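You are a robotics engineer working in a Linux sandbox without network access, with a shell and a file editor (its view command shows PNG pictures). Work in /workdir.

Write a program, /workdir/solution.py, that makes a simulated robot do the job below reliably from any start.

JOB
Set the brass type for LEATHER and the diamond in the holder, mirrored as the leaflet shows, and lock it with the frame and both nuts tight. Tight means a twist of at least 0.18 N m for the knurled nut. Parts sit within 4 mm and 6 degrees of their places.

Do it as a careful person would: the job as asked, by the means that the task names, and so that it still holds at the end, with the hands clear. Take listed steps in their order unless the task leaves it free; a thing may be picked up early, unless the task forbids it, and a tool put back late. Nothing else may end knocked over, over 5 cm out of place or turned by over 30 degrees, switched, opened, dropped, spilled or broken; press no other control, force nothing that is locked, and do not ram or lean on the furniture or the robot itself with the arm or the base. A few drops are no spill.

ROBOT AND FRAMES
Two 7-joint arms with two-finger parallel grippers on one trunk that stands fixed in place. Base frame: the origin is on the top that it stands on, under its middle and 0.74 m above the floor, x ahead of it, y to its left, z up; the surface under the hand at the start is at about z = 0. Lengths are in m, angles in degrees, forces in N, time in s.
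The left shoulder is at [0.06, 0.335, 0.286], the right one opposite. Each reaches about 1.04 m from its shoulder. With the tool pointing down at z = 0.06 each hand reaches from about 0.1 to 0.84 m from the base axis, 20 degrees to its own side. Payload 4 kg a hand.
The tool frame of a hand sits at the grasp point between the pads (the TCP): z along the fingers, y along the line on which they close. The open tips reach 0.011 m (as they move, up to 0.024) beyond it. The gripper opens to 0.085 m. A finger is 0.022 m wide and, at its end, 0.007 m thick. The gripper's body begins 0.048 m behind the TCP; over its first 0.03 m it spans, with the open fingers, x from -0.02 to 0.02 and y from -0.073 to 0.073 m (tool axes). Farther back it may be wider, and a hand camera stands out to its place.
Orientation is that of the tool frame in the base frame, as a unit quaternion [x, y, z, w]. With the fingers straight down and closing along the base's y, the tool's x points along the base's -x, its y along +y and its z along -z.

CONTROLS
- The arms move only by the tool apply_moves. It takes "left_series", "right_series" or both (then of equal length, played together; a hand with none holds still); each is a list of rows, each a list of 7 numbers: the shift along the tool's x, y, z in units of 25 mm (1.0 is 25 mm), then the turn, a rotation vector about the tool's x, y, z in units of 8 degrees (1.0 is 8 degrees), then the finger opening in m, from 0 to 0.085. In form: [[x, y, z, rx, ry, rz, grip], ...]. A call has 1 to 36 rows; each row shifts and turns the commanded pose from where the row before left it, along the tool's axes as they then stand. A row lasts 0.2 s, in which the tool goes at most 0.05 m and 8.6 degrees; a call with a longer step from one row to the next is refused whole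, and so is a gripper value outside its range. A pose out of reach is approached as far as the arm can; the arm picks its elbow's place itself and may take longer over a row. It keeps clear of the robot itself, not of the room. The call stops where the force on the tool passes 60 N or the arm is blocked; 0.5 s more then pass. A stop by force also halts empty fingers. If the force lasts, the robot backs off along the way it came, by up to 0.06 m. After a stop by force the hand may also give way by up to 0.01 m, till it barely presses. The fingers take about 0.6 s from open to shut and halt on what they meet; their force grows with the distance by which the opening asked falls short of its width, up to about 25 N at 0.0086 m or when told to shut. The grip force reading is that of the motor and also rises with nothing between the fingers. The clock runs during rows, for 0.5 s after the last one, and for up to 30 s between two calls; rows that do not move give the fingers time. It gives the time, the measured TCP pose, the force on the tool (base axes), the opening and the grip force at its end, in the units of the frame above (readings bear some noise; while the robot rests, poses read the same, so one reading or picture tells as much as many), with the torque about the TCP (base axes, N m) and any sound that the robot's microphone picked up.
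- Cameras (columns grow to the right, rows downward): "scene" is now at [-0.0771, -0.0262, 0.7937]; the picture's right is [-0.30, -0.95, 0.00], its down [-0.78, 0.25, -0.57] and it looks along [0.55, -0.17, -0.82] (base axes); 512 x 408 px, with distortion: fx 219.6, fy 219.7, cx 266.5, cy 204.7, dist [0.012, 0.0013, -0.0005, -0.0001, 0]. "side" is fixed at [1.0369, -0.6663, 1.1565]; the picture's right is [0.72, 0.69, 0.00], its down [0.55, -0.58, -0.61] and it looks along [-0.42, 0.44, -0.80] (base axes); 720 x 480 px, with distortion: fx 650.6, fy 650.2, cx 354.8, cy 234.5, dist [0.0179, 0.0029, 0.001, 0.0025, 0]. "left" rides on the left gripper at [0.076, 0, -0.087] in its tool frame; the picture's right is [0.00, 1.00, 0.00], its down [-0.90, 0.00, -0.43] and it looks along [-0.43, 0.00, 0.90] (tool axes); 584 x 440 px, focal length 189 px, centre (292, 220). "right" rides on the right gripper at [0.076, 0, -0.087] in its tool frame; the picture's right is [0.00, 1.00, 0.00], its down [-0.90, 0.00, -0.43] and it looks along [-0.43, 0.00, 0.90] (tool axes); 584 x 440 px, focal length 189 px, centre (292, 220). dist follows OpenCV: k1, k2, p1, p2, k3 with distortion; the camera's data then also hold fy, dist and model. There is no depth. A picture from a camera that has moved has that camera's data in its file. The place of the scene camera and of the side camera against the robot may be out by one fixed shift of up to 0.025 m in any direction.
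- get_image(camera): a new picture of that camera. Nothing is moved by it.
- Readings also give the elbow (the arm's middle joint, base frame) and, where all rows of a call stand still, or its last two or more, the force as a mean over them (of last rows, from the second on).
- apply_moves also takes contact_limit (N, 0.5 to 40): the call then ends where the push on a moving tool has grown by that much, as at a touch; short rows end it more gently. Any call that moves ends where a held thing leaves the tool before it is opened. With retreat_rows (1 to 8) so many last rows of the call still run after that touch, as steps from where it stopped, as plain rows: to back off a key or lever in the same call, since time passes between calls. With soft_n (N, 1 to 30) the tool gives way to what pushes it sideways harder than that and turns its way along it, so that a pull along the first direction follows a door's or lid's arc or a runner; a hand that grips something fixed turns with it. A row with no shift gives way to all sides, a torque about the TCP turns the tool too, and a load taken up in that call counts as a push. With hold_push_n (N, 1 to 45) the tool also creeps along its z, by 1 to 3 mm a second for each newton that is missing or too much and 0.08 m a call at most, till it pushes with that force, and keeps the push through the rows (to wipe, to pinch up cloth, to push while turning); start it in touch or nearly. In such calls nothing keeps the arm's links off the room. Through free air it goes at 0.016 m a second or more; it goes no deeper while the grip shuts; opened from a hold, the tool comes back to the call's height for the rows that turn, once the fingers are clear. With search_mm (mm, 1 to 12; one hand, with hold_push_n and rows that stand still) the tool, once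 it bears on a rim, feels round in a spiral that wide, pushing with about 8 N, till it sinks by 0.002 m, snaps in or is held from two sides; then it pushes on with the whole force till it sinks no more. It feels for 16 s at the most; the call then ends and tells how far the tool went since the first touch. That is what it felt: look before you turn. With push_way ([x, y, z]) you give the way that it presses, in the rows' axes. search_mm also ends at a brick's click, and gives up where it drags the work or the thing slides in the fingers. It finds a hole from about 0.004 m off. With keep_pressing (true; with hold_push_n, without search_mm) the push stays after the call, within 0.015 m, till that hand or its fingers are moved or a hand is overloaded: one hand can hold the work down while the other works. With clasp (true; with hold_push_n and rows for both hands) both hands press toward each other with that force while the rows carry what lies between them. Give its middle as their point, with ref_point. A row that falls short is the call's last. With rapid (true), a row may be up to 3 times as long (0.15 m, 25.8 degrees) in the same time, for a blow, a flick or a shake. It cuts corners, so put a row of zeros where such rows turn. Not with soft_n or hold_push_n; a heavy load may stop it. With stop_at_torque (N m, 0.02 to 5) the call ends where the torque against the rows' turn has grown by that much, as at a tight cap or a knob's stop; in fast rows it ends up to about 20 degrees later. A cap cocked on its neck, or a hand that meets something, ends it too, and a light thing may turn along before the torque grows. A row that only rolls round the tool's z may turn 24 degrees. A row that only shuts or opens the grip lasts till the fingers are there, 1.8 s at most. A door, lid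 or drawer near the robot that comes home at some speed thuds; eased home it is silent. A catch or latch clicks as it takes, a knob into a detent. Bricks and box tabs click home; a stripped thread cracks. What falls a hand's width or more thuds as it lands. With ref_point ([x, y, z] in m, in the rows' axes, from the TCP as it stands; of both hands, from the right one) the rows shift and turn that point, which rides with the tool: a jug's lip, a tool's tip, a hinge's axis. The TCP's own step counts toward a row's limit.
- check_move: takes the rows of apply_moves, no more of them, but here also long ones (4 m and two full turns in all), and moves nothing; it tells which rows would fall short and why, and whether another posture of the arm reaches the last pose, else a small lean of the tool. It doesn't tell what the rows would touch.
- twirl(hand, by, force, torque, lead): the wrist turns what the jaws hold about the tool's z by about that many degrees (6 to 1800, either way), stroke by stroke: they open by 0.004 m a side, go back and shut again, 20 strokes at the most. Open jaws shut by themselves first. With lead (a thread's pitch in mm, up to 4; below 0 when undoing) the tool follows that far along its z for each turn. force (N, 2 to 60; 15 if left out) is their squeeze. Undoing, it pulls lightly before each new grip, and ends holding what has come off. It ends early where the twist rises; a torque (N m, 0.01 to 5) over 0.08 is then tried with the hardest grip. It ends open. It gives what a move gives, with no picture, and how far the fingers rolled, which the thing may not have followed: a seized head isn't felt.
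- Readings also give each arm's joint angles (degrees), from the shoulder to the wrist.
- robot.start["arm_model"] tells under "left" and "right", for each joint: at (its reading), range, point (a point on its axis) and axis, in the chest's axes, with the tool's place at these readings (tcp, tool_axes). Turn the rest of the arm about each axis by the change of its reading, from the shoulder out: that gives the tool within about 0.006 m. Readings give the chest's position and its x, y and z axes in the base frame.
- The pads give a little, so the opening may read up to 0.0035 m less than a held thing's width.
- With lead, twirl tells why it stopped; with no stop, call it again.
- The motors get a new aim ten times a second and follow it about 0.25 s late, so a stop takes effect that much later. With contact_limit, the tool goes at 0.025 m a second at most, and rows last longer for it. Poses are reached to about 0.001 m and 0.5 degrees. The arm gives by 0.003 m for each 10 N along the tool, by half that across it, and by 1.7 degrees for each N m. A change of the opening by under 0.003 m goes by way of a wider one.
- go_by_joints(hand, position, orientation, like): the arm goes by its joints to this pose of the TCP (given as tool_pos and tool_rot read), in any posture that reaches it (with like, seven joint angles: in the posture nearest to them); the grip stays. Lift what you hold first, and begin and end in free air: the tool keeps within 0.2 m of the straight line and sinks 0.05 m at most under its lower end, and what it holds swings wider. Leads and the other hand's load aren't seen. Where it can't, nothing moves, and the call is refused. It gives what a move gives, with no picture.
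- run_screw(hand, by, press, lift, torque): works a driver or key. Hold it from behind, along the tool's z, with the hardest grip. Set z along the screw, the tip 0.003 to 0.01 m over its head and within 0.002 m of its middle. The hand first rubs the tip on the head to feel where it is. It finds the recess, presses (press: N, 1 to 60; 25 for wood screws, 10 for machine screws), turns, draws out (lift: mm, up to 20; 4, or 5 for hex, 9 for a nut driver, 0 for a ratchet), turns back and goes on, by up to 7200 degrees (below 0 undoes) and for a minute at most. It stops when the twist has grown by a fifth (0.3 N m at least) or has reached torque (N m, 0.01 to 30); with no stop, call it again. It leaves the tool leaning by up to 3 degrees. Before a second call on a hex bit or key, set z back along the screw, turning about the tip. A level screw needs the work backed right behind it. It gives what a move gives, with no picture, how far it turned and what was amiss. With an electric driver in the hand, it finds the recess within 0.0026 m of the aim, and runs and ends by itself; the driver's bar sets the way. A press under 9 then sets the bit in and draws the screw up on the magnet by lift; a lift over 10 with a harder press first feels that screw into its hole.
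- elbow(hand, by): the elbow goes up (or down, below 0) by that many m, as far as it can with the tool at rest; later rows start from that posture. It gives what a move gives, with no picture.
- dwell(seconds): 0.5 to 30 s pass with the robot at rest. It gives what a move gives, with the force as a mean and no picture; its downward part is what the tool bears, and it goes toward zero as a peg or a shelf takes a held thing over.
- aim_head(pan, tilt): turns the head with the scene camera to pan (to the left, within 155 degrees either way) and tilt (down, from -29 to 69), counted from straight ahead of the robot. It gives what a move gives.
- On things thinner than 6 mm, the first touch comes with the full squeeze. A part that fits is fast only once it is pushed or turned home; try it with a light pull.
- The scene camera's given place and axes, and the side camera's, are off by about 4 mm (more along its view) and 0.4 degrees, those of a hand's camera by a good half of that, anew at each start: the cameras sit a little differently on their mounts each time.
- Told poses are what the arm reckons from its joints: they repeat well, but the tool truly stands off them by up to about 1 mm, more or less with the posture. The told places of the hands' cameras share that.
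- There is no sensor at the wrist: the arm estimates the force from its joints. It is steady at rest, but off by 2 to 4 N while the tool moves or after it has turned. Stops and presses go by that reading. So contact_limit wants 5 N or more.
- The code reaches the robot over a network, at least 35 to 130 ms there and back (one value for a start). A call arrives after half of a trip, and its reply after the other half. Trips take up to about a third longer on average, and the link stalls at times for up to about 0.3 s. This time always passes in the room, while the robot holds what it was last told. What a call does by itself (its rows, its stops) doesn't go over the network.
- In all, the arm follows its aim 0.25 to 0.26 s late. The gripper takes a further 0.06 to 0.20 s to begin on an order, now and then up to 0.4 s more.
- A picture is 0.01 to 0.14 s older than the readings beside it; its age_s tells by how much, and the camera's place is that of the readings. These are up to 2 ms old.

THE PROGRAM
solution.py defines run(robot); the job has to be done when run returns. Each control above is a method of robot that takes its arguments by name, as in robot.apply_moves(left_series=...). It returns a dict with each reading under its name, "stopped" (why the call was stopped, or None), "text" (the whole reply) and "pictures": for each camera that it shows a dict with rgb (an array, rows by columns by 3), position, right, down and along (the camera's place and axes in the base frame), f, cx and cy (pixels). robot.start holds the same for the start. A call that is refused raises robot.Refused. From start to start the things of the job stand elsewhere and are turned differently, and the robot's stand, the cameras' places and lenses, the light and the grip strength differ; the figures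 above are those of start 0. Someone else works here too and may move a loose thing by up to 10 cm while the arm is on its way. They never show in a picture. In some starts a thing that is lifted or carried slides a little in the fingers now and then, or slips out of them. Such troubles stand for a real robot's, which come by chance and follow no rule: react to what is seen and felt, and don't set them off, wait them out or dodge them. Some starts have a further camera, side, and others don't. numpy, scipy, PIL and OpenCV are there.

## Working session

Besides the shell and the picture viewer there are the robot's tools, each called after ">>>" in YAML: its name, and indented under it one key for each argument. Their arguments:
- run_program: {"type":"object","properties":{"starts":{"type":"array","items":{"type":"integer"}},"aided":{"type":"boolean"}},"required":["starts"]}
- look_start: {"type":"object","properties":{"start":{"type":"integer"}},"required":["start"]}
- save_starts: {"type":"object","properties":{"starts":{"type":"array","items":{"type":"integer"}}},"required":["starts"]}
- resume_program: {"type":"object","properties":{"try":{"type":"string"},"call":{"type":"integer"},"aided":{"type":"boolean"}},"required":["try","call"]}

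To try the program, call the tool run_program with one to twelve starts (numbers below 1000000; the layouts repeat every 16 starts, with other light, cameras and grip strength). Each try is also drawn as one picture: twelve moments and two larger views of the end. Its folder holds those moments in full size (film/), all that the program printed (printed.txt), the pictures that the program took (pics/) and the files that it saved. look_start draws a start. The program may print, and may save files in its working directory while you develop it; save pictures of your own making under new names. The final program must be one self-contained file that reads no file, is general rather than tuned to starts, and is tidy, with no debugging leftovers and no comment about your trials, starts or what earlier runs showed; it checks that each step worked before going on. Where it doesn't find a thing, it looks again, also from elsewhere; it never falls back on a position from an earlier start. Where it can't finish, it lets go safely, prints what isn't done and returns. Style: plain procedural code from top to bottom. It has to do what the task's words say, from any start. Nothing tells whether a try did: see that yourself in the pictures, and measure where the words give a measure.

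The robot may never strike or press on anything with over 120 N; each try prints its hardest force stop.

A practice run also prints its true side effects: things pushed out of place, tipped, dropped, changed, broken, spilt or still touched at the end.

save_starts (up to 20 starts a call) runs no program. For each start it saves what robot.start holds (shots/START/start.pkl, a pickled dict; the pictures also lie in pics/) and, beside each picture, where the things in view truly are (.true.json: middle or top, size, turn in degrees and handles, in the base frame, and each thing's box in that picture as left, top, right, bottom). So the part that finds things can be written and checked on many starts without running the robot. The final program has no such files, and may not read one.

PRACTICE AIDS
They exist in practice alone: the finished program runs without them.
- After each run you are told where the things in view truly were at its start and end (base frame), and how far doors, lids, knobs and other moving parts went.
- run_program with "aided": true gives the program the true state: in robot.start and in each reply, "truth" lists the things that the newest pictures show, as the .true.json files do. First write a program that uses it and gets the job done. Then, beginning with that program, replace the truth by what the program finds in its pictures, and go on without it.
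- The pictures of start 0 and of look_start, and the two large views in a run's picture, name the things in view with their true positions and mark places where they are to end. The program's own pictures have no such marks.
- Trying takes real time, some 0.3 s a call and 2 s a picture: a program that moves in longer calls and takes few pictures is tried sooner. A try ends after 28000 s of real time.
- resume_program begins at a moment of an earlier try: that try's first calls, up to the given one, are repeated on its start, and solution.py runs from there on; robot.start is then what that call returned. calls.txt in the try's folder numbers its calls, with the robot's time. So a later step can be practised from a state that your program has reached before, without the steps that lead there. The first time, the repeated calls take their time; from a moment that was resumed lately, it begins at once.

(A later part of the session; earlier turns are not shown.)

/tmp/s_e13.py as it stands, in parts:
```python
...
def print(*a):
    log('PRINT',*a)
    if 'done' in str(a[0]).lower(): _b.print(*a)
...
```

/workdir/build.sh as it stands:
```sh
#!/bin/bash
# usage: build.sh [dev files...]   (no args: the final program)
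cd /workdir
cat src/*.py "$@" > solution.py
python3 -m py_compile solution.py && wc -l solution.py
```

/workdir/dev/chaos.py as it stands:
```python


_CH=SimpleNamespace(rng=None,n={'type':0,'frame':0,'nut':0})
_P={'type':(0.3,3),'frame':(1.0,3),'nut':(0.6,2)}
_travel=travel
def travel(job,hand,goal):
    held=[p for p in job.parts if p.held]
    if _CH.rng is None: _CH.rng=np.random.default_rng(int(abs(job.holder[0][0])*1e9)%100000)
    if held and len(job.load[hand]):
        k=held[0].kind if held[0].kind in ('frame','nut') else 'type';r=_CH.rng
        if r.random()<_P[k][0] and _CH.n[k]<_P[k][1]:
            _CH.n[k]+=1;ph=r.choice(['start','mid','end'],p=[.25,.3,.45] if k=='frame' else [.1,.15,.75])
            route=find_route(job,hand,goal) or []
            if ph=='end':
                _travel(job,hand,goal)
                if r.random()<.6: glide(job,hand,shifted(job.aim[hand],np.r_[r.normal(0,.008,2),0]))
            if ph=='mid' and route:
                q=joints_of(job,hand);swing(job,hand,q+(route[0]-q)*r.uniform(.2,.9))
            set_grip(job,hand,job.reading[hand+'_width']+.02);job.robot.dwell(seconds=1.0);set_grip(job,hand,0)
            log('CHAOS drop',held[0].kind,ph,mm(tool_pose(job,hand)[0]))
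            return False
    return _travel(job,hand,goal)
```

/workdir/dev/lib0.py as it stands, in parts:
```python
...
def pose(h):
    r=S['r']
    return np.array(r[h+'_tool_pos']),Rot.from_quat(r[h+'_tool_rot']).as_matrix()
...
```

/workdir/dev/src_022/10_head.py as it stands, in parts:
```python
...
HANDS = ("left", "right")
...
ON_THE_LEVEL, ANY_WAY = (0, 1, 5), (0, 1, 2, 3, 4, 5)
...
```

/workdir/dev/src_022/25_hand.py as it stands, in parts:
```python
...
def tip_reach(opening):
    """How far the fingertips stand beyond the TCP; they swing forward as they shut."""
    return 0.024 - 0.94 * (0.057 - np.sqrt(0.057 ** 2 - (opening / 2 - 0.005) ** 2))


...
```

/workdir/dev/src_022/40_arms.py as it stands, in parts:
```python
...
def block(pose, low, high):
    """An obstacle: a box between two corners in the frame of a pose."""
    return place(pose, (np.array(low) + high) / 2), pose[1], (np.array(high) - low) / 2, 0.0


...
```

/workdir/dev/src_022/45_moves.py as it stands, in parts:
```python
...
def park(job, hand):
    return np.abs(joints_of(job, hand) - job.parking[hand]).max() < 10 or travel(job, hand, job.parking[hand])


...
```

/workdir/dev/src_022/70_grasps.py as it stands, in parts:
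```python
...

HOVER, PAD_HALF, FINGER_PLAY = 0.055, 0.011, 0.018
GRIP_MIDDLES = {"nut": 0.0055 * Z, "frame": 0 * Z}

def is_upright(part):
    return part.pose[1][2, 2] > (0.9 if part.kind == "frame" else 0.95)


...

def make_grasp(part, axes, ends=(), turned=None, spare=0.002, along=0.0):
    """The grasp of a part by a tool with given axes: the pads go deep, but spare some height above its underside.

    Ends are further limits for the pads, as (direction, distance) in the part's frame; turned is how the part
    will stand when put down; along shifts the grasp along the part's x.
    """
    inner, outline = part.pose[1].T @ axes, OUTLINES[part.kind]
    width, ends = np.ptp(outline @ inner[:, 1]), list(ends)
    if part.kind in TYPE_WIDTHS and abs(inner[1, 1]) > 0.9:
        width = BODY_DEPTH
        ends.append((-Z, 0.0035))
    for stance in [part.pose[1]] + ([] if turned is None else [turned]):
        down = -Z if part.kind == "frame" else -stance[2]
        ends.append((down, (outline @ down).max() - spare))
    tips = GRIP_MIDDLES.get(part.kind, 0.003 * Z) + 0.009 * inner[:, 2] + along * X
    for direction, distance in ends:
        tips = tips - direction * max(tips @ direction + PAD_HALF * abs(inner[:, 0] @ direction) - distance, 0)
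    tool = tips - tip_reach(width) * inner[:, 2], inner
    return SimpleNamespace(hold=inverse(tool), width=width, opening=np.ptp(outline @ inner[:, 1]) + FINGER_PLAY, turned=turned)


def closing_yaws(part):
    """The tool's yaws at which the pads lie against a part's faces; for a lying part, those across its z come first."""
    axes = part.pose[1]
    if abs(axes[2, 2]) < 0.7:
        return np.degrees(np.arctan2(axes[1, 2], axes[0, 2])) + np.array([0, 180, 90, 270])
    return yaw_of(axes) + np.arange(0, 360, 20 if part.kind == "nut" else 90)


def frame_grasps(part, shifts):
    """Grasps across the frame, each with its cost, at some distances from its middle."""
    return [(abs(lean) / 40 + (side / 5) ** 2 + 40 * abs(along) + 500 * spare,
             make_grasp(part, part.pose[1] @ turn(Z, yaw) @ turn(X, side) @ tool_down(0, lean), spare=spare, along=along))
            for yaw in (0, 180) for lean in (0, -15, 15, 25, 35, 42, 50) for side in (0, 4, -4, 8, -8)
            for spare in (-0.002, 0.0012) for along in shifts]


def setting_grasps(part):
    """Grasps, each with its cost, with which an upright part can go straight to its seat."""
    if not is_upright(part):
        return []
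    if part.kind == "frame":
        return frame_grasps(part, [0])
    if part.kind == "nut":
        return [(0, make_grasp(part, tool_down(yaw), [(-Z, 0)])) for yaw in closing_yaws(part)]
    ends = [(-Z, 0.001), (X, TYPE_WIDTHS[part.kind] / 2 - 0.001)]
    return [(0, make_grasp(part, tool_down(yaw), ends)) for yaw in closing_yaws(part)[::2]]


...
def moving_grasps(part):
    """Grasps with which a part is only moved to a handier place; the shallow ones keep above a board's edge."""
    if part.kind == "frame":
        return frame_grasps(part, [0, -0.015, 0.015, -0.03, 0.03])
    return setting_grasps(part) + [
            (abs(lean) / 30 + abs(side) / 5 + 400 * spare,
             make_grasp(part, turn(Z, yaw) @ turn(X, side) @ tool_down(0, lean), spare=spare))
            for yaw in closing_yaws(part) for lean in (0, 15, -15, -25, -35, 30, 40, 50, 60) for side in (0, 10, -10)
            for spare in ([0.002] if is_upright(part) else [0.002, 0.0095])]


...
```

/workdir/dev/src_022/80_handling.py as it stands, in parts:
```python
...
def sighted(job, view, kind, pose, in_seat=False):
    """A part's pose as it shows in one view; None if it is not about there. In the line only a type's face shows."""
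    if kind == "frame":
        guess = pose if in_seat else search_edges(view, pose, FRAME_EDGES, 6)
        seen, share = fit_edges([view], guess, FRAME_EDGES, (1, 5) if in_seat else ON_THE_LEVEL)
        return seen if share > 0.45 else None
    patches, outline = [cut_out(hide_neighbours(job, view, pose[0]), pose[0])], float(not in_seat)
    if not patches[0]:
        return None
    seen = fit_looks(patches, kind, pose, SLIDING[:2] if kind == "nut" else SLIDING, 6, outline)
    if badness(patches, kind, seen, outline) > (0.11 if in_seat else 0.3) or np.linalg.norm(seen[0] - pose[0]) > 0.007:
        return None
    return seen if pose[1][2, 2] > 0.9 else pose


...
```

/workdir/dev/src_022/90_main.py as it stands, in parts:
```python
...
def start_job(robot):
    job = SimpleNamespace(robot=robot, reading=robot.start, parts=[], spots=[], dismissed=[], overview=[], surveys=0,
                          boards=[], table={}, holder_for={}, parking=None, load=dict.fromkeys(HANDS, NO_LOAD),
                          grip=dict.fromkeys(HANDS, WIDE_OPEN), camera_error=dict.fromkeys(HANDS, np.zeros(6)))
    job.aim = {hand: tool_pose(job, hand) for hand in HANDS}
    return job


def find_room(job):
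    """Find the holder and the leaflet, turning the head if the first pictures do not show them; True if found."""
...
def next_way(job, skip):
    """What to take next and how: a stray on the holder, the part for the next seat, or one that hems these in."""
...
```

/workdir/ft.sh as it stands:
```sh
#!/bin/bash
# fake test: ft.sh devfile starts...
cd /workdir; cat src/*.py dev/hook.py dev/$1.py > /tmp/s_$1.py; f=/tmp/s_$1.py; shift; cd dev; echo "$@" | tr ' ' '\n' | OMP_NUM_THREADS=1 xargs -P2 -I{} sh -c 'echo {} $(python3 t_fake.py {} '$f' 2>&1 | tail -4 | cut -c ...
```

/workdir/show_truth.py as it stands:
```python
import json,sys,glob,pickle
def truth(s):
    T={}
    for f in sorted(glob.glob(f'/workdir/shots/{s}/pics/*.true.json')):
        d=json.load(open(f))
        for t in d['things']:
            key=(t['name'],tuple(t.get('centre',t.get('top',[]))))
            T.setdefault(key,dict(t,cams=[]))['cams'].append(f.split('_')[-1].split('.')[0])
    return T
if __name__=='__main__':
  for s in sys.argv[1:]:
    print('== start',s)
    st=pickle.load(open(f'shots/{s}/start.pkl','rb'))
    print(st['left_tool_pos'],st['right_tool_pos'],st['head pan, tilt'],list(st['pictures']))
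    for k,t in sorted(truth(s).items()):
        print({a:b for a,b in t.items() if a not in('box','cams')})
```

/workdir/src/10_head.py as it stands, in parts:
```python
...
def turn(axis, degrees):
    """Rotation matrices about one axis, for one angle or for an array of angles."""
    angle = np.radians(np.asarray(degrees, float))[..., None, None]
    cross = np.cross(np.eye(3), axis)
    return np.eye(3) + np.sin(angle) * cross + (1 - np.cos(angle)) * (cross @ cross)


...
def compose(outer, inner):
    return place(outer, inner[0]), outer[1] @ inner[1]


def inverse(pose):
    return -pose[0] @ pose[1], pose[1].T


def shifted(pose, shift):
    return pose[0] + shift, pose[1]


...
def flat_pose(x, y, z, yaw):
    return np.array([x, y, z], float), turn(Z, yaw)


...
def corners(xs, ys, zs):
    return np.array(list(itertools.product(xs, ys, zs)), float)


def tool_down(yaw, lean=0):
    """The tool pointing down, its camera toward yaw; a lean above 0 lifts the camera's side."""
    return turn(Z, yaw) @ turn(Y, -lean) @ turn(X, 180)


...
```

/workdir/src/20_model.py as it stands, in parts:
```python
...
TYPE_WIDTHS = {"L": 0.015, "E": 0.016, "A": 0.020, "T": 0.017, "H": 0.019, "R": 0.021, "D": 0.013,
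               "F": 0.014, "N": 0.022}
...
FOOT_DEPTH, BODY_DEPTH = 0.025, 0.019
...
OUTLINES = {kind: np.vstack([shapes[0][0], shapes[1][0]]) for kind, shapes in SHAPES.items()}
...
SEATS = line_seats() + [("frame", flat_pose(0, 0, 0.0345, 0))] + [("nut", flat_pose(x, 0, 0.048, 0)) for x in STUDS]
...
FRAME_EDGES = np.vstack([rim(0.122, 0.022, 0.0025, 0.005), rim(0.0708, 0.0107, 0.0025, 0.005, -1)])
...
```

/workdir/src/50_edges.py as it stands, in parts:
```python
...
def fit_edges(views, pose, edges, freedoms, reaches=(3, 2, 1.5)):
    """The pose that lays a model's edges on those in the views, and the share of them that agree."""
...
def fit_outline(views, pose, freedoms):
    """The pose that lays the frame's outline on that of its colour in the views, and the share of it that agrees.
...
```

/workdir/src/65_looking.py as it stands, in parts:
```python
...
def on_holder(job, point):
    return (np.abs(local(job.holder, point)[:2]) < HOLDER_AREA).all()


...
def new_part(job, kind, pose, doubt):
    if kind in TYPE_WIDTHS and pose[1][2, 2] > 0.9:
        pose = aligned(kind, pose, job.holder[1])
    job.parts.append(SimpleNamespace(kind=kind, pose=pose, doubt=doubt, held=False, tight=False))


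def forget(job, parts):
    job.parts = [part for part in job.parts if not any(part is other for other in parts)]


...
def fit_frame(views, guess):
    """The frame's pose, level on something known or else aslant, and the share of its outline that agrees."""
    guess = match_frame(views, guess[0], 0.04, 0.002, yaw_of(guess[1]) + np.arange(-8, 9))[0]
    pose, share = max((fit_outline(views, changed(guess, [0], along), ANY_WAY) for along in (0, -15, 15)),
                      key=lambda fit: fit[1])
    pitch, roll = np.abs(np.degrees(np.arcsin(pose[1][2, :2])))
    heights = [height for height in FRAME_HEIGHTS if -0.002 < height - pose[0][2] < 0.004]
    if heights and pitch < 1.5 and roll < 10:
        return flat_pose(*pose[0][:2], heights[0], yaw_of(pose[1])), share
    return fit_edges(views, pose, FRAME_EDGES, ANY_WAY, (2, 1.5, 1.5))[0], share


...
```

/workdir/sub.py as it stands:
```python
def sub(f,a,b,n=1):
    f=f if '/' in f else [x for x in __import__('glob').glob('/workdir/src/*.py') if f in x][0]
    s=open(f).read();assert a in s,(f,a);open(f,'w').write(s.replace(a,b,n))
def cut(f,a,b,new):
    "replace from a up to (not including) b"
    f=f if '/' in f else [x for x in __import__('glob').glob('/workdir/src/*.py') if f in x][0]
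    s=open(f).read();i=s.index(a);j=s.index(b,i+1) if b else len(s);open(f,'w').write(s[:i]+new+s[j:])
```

```bash
cd /workdir; python3 - <<'E'
from sub import *
sub('65_look','''    return fit_edges(views, pose, FRAME_EDGES, ANY_WAY, (2, 1.5, 1.5))[0], share''','''    return shifted(fit_edges(views, pose, FRAME_EDGES, ANY_WAY, (2, 1.5, 1.5))[0], 0.001 * Z), share''')
sub('65_look','''    """The frame's pose, level on something known or else aslant, and the share of its outline that agrees."""''','''    """The frame's pose, level on something known or else aslant, and the share of its outline that agrees.

    Being dark, the frame seems a little smaller, and so a little lower, than it is.
    """''')
cut('80_hand','''        guess = pose if in_seat''','''    patches, outline''','''        seen, share = fit_outline([view], pose, ON_THE_LEVEL)
        if share < 0.7 or np.linalg.norm(seen[0] - pose[0]) > 0.01:
            return None
        return seen if on_holder(job, pose[0]) else fit_edges([view], seen, FRAME_EDGES, ON_THE_LEVEL, (2, 1.5))[0]
''')
sub('70_gr','''    return part.pose[1][2, 2] > (0.9 if part.kind == "frame" else 0.95)''','''    return part.kind == "frame" or part.pose[1][2, 2] > 0.95''')
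cut('70_gr','def make_grasp','def closing_yaws','''def make_grasp(part, axes, ends=(), turned=None, spare=0.002, along=0.0, bar=0):
    """The grasp of a part by a tool with given axes: the pads go deep, but spare some height above its underside.

    Ends are further limits for the pads, as (direction, distance) in the part's frame; turned is how the part
    will stand when put down; along shifts the grasp along the part's x; bar is the side of the frame's window
    on which alone it is held.
    """
    inner, outline = part.pose[1].T @ axes, FRAME_BAR if bar else OUTLINES[part.kind]
    width, ends = np.ptp(outline @ inner[:, 1]), list(ends)
    opening = width + (BAR_PLAY if bar else FINGER_PLAY)
    if part.kind in TYPE_WIDTHS and abs(inner[1, 1]) > 0.9:
        width = BODY_DEPTH
        ends.append((-Z, 0.0035))
    for stance in [part.pose[1]] + ([] if turned is None else [turned]):
        down = -Z if part.kind == "frame" else -stance[2]
        ends.append((down, (outline @ down).max() - spare))
    tips = GRIP_MIDDLES.get(part.kind, 0.003 * Z) + 0.009 * inner[:, 2] + along * X
    for direction, distance in ends:
        tips = tips - direction * max(tips @ direction + PAD_HALF * abs(inner[:, 0] @ direction) - distance, 0)
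    tool = tips + bar * BAR_MIDDLE * Y - tip_reach(width) * inner[:, 2], inner
    return SimpleNamespace(hold=inverse(tool), width=width, opening=opening, turned=turned)


''')
sub('70_gr','''HOVER, PAD_HALF, FINGER_PLAY = 0.055, 0.011, 0.018
''','''HOVER, PAD_HALF, FINGER_PLAY, BAR_PLAY = 0.055, 0.011, 0.018, 0.012
FRAME_BAR, BAR_MIDDLE = corners((-0.011, 0.011), (-0.0056, 0.0056), (-0.0025, 0.0025)), 0.0163
''')
cut('70_gr','def frame_grasps','def setting_grasps','''def frame_grasps(part, shifts=(0,), bars=(0,), sides=(0, 4, -4, 8, -8)):
    """Grasps across the frame or one of its bars, each with its cost, at some distances from its middle."""
    grasps = []
    for yaw, lean, side, spare, along, bar in itertools.product((0, 180), (0, -15, 15, 25, 35, 42, 50), sides,
                                                                (-0.002, 0.0012), shifts, bars):
        axes = part.pose[1] @ turn(Z, yaw) @ turn(X, side) @ tool_down(0, lean)
        cost = abs(lean) / 40 + min((side / 5) ** 2, 3) + 40 * abs(along) + 500 * spare + 3 * abs(bar)
        grasps.append((cost, make_grasp(part, axes, spare=spare, along=along, bar=bar)))
    return grasps


''')
sub('70_gr','return frame_grasps(part, [0])','return frame_grasps(part)')
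sub('70_gr','''        return frame_grasps(part, [0, -0.015, 0.015, -0.03, 0.03])''','''        return (frame_grasps(part, shifts=(0, -0.015, 0.015, -0.03, 0.03))
                + frame_grasps(part, bars=(1, -1), sides=(0, 8, -8, 15, -15, 22, -22)))''')
E
cat dev/e13.py; cat dev/t_fake.py; sed -n 1,80p dev/fake.py
```

```text
def run(robot):
    job=start_job(robot);find_room(job);job.holder_for={h:job.holder for h in HANDS}
    T=[t for t in robot.start['truth'] if kind_of(t['name']) in OUTLINES];o=[]
    for t in T:
        k=kind_of(t['name']);R=turn(Z,t['yaw'])@(np.eye(3) if t['tilt']<5 else turn(X,180) if t['tilt']>170 else turn(Y,90))
        z=t['centre'][2];fl=.009 if z>.015 else 0;p=(np.r_[t['centre'][:2],fl-(OUTLINES[k]@R[2]).min() if k!='frame' else .0235],R)
        new_part(job,k,p,0)
    for t in robot.start['truth']:
        if t['name'] in ('type board','frame rest'): job.boards.append(block(flat_pose(*t['centre'][:2],0,t['yaw']),(-t['size'][0]/2-.003,-t['size'][1]/2-.003,0),(t['size'][0]/2+.003,t['size'][1]/2+.003,.008)))
    for h in HANDS: park(job,h)
    for kind,seat in SEATS:
        for part in [p for p in loose(job) if p.kind==kind][:1]:
            s=kind+':'
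            for i in range(4):
                w=plan(job,part,seat,0)
                if w is None: s+='NONE'+_f(mm(part.pose[0]).round());break
                tool=tool_for(part.pose,w.grasp.hold);lean=np.degrees(np.arcsin(tool[1][2,0]));s+=w.hand[0]+(f'{lean:.0f}' if abs(lean)>1 else '')
                set_grip(job,w.hand,w.grasp.opening)
                if not go(job,w.hand,w.start): s+='NOGO'
                job.load[w.hand]=np.c_[place(w.grasp.hold, part_line(part)), np.full(9, 0.024)];part.held=True
                if not w.to_seat:
                    ob=obstacles_for(job,w.hand);ends=approaches(job,w.hand,joints_of(job,w.hand),w.grasp,resting_goals(job,part,w.grasp,ob),ob)
                    i=next((i for i,e in enumerate(ends) if handy(job,part,e[1])),-1);s+=f'#{i}' if i else '';_,w.goal,w.end=ends[max(i,0)]
                route=find_route(job,w.hand,w.end)
                if route:
                    e=max(exposure(job,w.hand,np.linspace(a,b,12)).max() for a,b in itertools.pairwise([joints_of(job,w.hand)]+route))
                    if e>0.025: s+=f'^{e*100:.0f}'
                if not travel(job,w.hand,w.end): s+='NOTRAVEL'
                part.pose=w.goal;part.held=False;job.load[w.hand]=NO_LOAD
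                if w.to_seat: break
                s+='>'
            o.append(s)
    _b.print(*o)
import os,sys;os.makedirs('/tmp/fk',exist_ok=True)
src=open(sys.argv[2] if len(sys.argv)>2 else '/workdir/solution.py').read()
from fake import Fake,time
os.chdir('/tmp/fk');G={};exec(compile(src,'solution.py','exec'),G)
t=time.time();G['run'](Fake(int(sys.argv[1])));print('cpu',time.time()-t)
from env import *
from show_truth import truth
class Fake:
    class Refused(Exception): pass
    def __init__(s,n):
        s.start=pickle.load(open(f'/workdir/shots/{n}/start.pkl','rb'));s.start['truth']=list(truth(n).values())
        s.q={h:np.array(s.start[h+'_joint angles'],float) for h in HANDS};s.w={h:.085 for h in HANDS};s.t=0;s.pose={h:arm_pose(h,s.q[h])[2] for h in HANDS}
    def r(s):
        d=dict(stopped=None,text='',time_s=round(s.t,1),pictures={})
        for h in HANDS:
            p=s.pose[h]
            d.update({h+'_tool_pos':p[0],h+'_tool_rot':Rotation.from_matrix(p[1]).as_quat(),h+'_joint angles':s.q[h].round(1),h+'_width':s.w[h],h+'_wrist_force':[0,0,0],h+'_wrist_torque':[0,0,0],h+'_finger_force':0})
        return d
    def go_by_joints(s,hand,position,orientation,like):
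        s.t+=0.8+np.abs(s.q[hand]-like).max()/20;s.q[hand]=np.array(like);s.pose[hand]=arm_pose(hand,s.q[hand])[2];return s.r()
    def apply_moves(s,**k):
        for h in HANDS:
            for row in k.get(h+'_series',[]):
                s.pose[h]=compose(s.pose[h],(np.array(row[:3])*.025,Rotation.from_rotvec(np.array(row[3:6])*8,degrees=True).as_matrix()));s.w[h]=row[6];s.t+=.2
                J,u=postures(h,s.pose[h]);s.q[h]=J[np.abs(J-s.q[h]).sum(1).argmin()]
        s.t+=.5;return s.r()
    def dwell(s,seconds): return s.r()
    def get_image(s,camera): return dict(pictures={})
```

```bash
cd /workdir; cat > dev/e14.py <<'E'
def run(robot):
    job=start_job(robot);find_room(job);job.holder_for={h:job.holder for h in HANDS};H=job.holder
    for k,seat in SEATS[:8]: new_part(job,k,compose(H,seat),0)
    for t in robot.start['truth']:
        if t['name'] in ('type board','frame rest'): job.boards.append(block(flat_pose(*t['centre'][:2],0,t['yaw']),(-t['size'][0]/2-.003,-t['size'][1]/2-.003,0),(t['size'][0]/2+.003,t['size'][1]/2+.003,.008)))
    for h in HANDS: park(job,h)
    o=[]
    for name,p,R in [('lean+',(0,.055,.009),turn(X,-19)),('lean-',(.02,-.053,.0095),turn(X,20)),('lean2',(0,.061,.009),turn(X,-15)),('studs',(-.003,.001,.0515),np.eye(3)),('one',(.001,-.001,.044),turn(Y,4)),
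        ('cross',(0,0,.0515),turn(Z,60)),('diag',(0,.005,.0515),turn(Z,12)),('flat',(0,.064,.0025),np.eye(3)),('ramp',(.02,-.08,.032),turn(Z,80)@turn(Y,-14)),('steep',(0,.049,.02),turn(X,-55))]:
        new_part(job,'frame',compose(H,(np.array(p),R)),0);part=job.parts[-1];t=_time.process_time()
        w=next_way(job,0)
        o.append(name+':'+(f"{w.hand[0]}{'seat' if w.to_seat else 'move'}{w.grasp.width*1000:.0f}" if w else 'NONE')+f'({_time.process_time()-t:.0f})');forget(job,[part])
    _b.print(*o)
E
./ft.sh e14 0 1 2 3 8 10
```

```text
0 lean+:rmove12(4) lean-:rmove12(5) lean2:rmove11(5) studs:rseat44(1) one:rseat44(1) cross:rseat44(1) diag:rseat44(1) flat:rmove11(4) ramp:rseat44(1) steep:rmove11(5) cpu 28.88769507408142
1 lean+:rmove12(5) lean-:rmove12(5) lean2:rmove11(5) studs:rseat44(1) one:rseat44(1) cross:rseat44(1) diag:rseat44(1) flat:rmove11(4) ramp:rseat44(1) steep:rmove11(5) cpu 28.864872455596924
2 lean+:rmove12(4) lean-:rmove12(4) lean2:rmove11(5) studs:rseat44(1) one:rseat44(1) cross:rseat44(1) diag:rseat44(1) flat:rmove11(4) ramp:rseat44(1) steep:rmove11(5) cpu 28.614624738693237
3 lean+:rmove12(4) lean-:rmove12(4) lean2:rmove11(5) studs:rseat44(1) one:rseat44(1) cross:rseat44(1) diag:rseat44(1) flat:rmove11(4) ramp:rseat44(1) steep:rmove11(5) cpu 28.931313276290894
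8 lean+:rmove12(3) lean-:rmove12(4) lean2:rmove11(4) studs:rseat44(1) one:rseat44(1) cross:rseat44(1) diag:rseat44(1) flat:rmove11(3) ramp:rseat44(1) steep:rmove12(4) cpu 24.01730728149414
10 lean+:lmove12(4) lean-:lmove12(4) lean2:lmove11(4) studs:lseat44(1) one:lseat44(1) cross:lseat44(1) diag:lseat44(1) flat:lmove11(4) ramp:rseat44(1) steep:lmove11(5) cpu 25.309815168380737
```

```bash
cd /workdir
./build.sh dev/hook.py dev/chaos.py; for s in 56 57 58 60; do echo "#### $s"; awk '/== plan frame/{exit} {print}' runs/022_start$s/log.txt | grep -E "CHAOS|FAILED|NOT |search|LOOK|NONE|NO VIEW|STOPPED|refused|PRINT|SEARCH" | cut -c1-110 | awk '{printf "%s; ", $0} END{print ""}'; done; awk '/== plan nut/{p=1} p' runs/022_start59/log.txt | grep -v twirl | cut -c1-170 | head -50
```

```text
1786 solution.py
#### 56
59 search False; 261 STOPPED 262 apply_moves stopped in row 1 (left hand): the held thing left the tool; the comman ([38 -173 8; 262 PRINT The letter L slipped out of the fingers.; 263 LOOK AGAIN L [29.2 -180 12]; 303 TAKE FAILED; 303 BRING FAILED; 389 CHAOS drop D start [278 -291 75.9]; 389 PRINT The diamond slipped out of the fingers.; 389 LOOK AGAIN D [287 -298 58.6]; 415 BRING FAILED; 433 refused go_by_joints it found no way there; nothing moved; 433 STOPPED 437 go_by_joints stopped (right hand): the held thing left the tool; the commanded pose ([613 15.8; 437 TRAVEL FAILED right [-26.1 46.6 -25.1 110 3.8 63.9 90.2] [-11.2 43.8 0 105 -12 69.9 -9.52]; 441 CHAOS drop D end [305 -313 72.1]; 442 PRINT The diamond slipped out of the fingers.; 442 LOOK AGAIN D [297 -306 56.8]; 458 BRING FAILED; 478 refused go_by_joints it found no way there; nothing moved; 537 STOPPED 540 go_by_joints stopped (right hand): the held thing left the tool; the commanded pose ([613 15.7;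 540 TRAVEL FAILED right [10.4 36.2 0.8 99.9 -4.5 66.5 -10.1] [10.3 45.3 0 86.9 -17.1 68.3 -31.1]; 541 PRINT The letter L slipped out of the fingers.; 541 LOOK AGAIN L [379 -267 88.2]; 562 BRING FAILED; 717 CHAOS drop E end [415 -278 114]; 718 PRINT The letter E slipped out of the fingers.; 718 LOOK AGAIN E [393 -226 88.4]; 733 BRING FAILED; 764 STOPPED 764 apply_moves stopped in row 1 (right hand): the held thing left the tool; the comma ([613 15.6 ; 764 PRINT The nut slipped out of the fingers.; 764 LOOK AGAIN nut [447 -195 75.1]; 784 BRING FAILED; 925 STOPPED 932 go_by_joints stopped (right hand): the held thing left the tool; the commanded pose ([613 15.6; 932 TRAVEL FAILED right [15.1 22.2 1.9 121 -1.3 36.5 -56.9] [14.7 22.5 0 121 0 37 -59.7]; 933 PRINT The letter T slipped out of the fingers.; 933 LOOK AGAIN T [396 -211 88.2]; 949 BRING FAILED; 1199 sighted 698 D seat NONE 0.0263 (D off [0.1 -0.8 0] -45 0); 
#### 57
62 search False; 299 CHAOS drop L start [620 -198 90]; 299 PRINT The letter L slipped out of the fingers.; 299 LOOK AGAIN L [620 -199 70.6]; 316 BRING FAILED; 340 refused go_by_joints it found no way there; nothing moved; 351 CHAOS drop D end [487 -235 87.6]; 352 PRINT The diamond slipped out of the fingers.; 352 LOOK AGAIN D [520 -232 67.3]; 373 BRING FAILED; 397 refused go_by_joints it found no way there; nothing moved; 569 CHAOS drop H end [480 -47.2 114]; 570 PRINT The letter H slipped out of the fingers.; 570 LOOK AGAIN H [384 -68.2 90.8]; 593 BRING FAILED; 601 sighted 360 L seat NONE 0.0963 (L off [0.9 -0.6 0] 0 0); 622 refused go_by_joints it found no way there; nothing moved; 784 sighted 472 L seat NONE 0.0346 (L off [0.9 -0.6 0] 0 0); 784 sighted 472 E seat NONE 0.0239 (E off [1.5 -0.4 0] 0 0); 
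#### 58
69 search False; 128 TRAVEL FAILED left [61.6 61.2 -67.6 90.2 -121 -70.3 -50.3] [69.5 42.1 0 88.4 0 49.5 -99.5]; 128 TRAVEL FAILED left [61.6 61.2 -67.6 90.2 -121 -70.3 -50.3] [63.5 46 0 80 0 54 -124]; 284 CHAOS drop E start [744 457 98.8]; 285 PRINT The letter E slipped out of the fingers.; 285 LOOK AGAIN E [744 456 79.4]; 302 BRING FAILED; 313 sighted 176 L seat NONE 0.435 (L off [-0.9 0.3 0] -135 0); 333 CHAOS drop E end [365 212 114]; 334 PRINT The letter E slipped out of the fingers.; 334 LOOK AGAIN E [460 272 90.4]; 349 BRING FAILED; 362 sighted 208 L seat NONE 0.47 (L off [-0.9 0.3 0] -132 0); 503 SEARCH (the left tool went since the first touch: [-0.0009, -0.001, -0.01] stopped in row 2 (left hand): i; 533 CHAOS drop R end [418 269 114]; 534 PRINT The letter R slipped out of the fingers.; 534 LOOK AGAIN R [409 310 88.4]; 550 BRING FAILED; 579 STOPPED 580 apply_moves stopped in row 1 (left hand): the held thing left the tool; the comman ([468 172 8; 580 PRINT The letter T slipped out of the fingers.; 580 LOOK AGAIN T [460 199 75]; 594 BRING FAILED; 605 sighted 378 L seat NONE 0.119 (L off [-0.9 0.3 0] -135 0); 
#### 60
60 search False; 273 LOOK AGAIN E [195 237 12]; 287 TAKE FAILED; 287 BRING FAILED; 311 CHAOS drop E start [233 146 90.2]; 312 PRINT The letter E slipped out of the fingers.; 312 LOOK AGAIN E [232 146 70.6]; 326 BRING FAILED; 353 CHAOS drop E end [543 -42.1 114]; 354 PRINT The letter E slipped out of the fingers.; 354 LOOK AGAIN E [524 -63.3 88.2]; 382 BRING FAILED; 566 CHAOS drop D end [552 -180 83.5]; 567 PRINT The diamond slipped out of the fingers.; 567 LOOK AGAIN D [539 -173 64.2]; 588 BRING FAILED; 737 sighted 478 L seat NONE 0.0424 (L off [0 -0.5 0] 0 0); 
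327 == plan nut [469 -41.4 36.8] skip 1 (right move lean -15 to [500 58.6 12.8]) cpu 3.97
334 sighted 206 nut  [0 0 0 0 0 0] 0.24 (E off [2.7 -3.6 -0.8] -88 66)
351 press [0.7 -0.3 0.7] 0.005 stop (-0.9 1.2 0.9) w 25.1 32
353 look at nut [500 58.6 12.8]
364 recognise (224 226 228) [500 58.6 12.8] ((L 0.08 0 -47 0) (L 0.088 0 133 0) (D 0.092 0 -47 0)) (E off [-1 0.5 0.5] 133 90) cpu 2.06
364 == plan E [599 138 12] skip 0 (left seat lean 0 to [548 -41.1 36]) cpu 0.0456
380 sighted 234 E  [-1 0.1 0 0 0 0.3] 0.0718 (E off [-1.7 -1.1 0] -148 0)
404 press [-2.8 -0.4 0.5] 0.004 stop (-2.7 -0.7 -1.2) w 18.9 31.8
405 insert ok [-2.8 -0.4 0.5]
407 sighted 251 E seat [0.1 1 0 0 0 -1.6] 0.0401 (E off [-1 -1.9 0] 0 0)
407 == plan T [101 110 8.5] skip 0 (right move lean 0 to [500 -151 8.5]) cpu 4.52
422 sighted 256 T  [0 0 0 0 0 0] 0.115 (A off [0.2 -0.1 1.5] -74 90)
442 press [0.1 0.4 0] 0.005 stop (-1.8 -0.5 1.8) w 19.2 31.7
444 look at T [500 -151 8.5]
451 recognise (274 276 278) [500 -151 8.5] ((T 0.077 0 35 0) (T 0.077 0 -145 0) (L 0.098 0 36 0)) (A off [-0.3 -0.6 1.5] -146 90) cpu 1.78
451 == plan T [500 -150 8.5] skip 0 (right turn lean -26 to [560 -151 12]) cpu 2.08
463 sighted 283 T  [0 0 0 0 0 0] 0.151 (A off [-0.3 -0.6 1.5] -146 90)
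489 press [0.2 -0.5 0.7] 0.005 stop (-0.3 0.1 1.8) w 18.9 31.8
492 look at T [560 -151 12]
506 recognise (304 306 308) [560 -151 12] ((A 0.088 0 95 1) (A 0.205 0 -24 1) (D 0.231 0 151 1)) (A off [0.2 -0.4 0] 95 0) cpu 1.2
506 == plan A [561 -153 12] skip 0 (right seat lean 0 to [528 -41.4 36]) cpu 0.0414
515 sighted 311 A  [-0.6 0.1 0 0 0 0] 0.0617 (A off [0.2 0.2 0] 95 0)
537 press [0.2 -0.2 2.3] 0.004 stop (-0.6 -0.2 0.4) w 18.9 31.8
538 insert ok [0.3 -0.2 2.3]
540 sighted 328 A seat [-0.3 -0.3 0 0 0 -0.2] 0.0322 (A off [0.8 -0.3 0] 0 0)
540 == plan T [356 -112 12] skip 0 (right seat lean 0 to [510 -41.4 36]) cpu 0.0418
546 sighted 331 T  [-0.6 -0.3 0 0 0 1.4] 0.094 (T off [-0.1 -0.7 0] -81 0)
562 CHAOS drop T end [496 -47.5 113]
563 PRINT The letter T slipped out of the fingers.
563 LOOK AGAIN T [461 -63.5 88.1]
577 recognise (351 353 355) [477 -43.8 36] ((nut 0.161 0.024 70 0) (D 0.166 0.024 -110 -0.2) (D 0.166 0.024 70 -0.2)) (T off [1.6 -1.1 0.2] -92 95) cpu 7.84
577 BRING FAILED
577 check_line 3
591 sighted 357 L seat NONE 0.361 (L off [1 -0.9 0] 0 0)
591 sighted 359 L seat [1.6 -0.1 0 0 0 -0.1] 0.0141 (L off [-0.6 -0.8 0] 0 0)
591 sighted 357 E seat [-1.1 -0.8 0 0 0 0.8] 0.0134 (E off [0.1 -1.1 0] 0 0)
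591 sighted 357 A seat [0.5 0.5 0 0 0 -0.8] 0.0125 (A off [0.3 -0.9 0] 0 0)
591 == plan nut [474 -43.9 36.8] skip 0 (right move lean 0 to [500 -151 12.8]) cpu 4.29
599 sighted 364 nut  [0 0 0 0 0 0] 0.147 (T off [1.6 -1.1 0.2] -92 95)
614 press [1.2 -0.7 -1.4] 0.005  (-0.7 -3.8 6.6) w 25.1 31.5
616 look at nut [500 -151 12.8]
624 recognise (380 382 384) [500 -151 12.8] ((L 0.072 0 -19 0) (L 0.075 0 161 0) (T 0.087 0 -19 0)) (T off [0.2 -0.9 1.5] -18 90) cpu 1.84
624 == plan L [501 56.5 7.5] skip 0 (right turn lean -26 to [560 -201 12]) cpu 0.969
633 sighted 389 L  [0 0 0 0 0 0] 0.0825 (E off [-1 0.5 0.5] 133 90)
647 refused go_by_joints it found no way there; nothing moved
662 press [0 -0.2 0.6] 0.005 stop (-0.2 0.5 -0.1) w 18.9 32.3
664 look at L [560 -201 12]
678 recognise (410 412 414) [560 -201 12] ((E 0.083 0 73 1) (F 0.138 0 73 1) (R 0.392 0 140 1)) (E off [0.2 -0.2 0] 74 0) cpu 1.2
678 == plan L [501 -151 7.5] skip 0 (right turn lean -26 to [440 -151 12]) cpu 2.97
691 sighted 419 L  [0 0 0 0 0 0] 0.11 (T off [0.2 -0.9 1.5] -18 90)
```

```bash
cd /workdir; python3 - <<'E'
from sub import *
sub('./dev/chaos.py',"'type':(0.3,3)","'type':(0.0,3)")
sub('./dev/chaos.py',"p=[.25,.3,.45] if","p=[.05,.6,.35] if")
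sub('./dev/chaos.py',"r.uniform(.2,.9)","r.uniform(.3,.97)")
E
./build.sh dev/hook.py dev/chaos.py
```

```text
1786 solution.py
```

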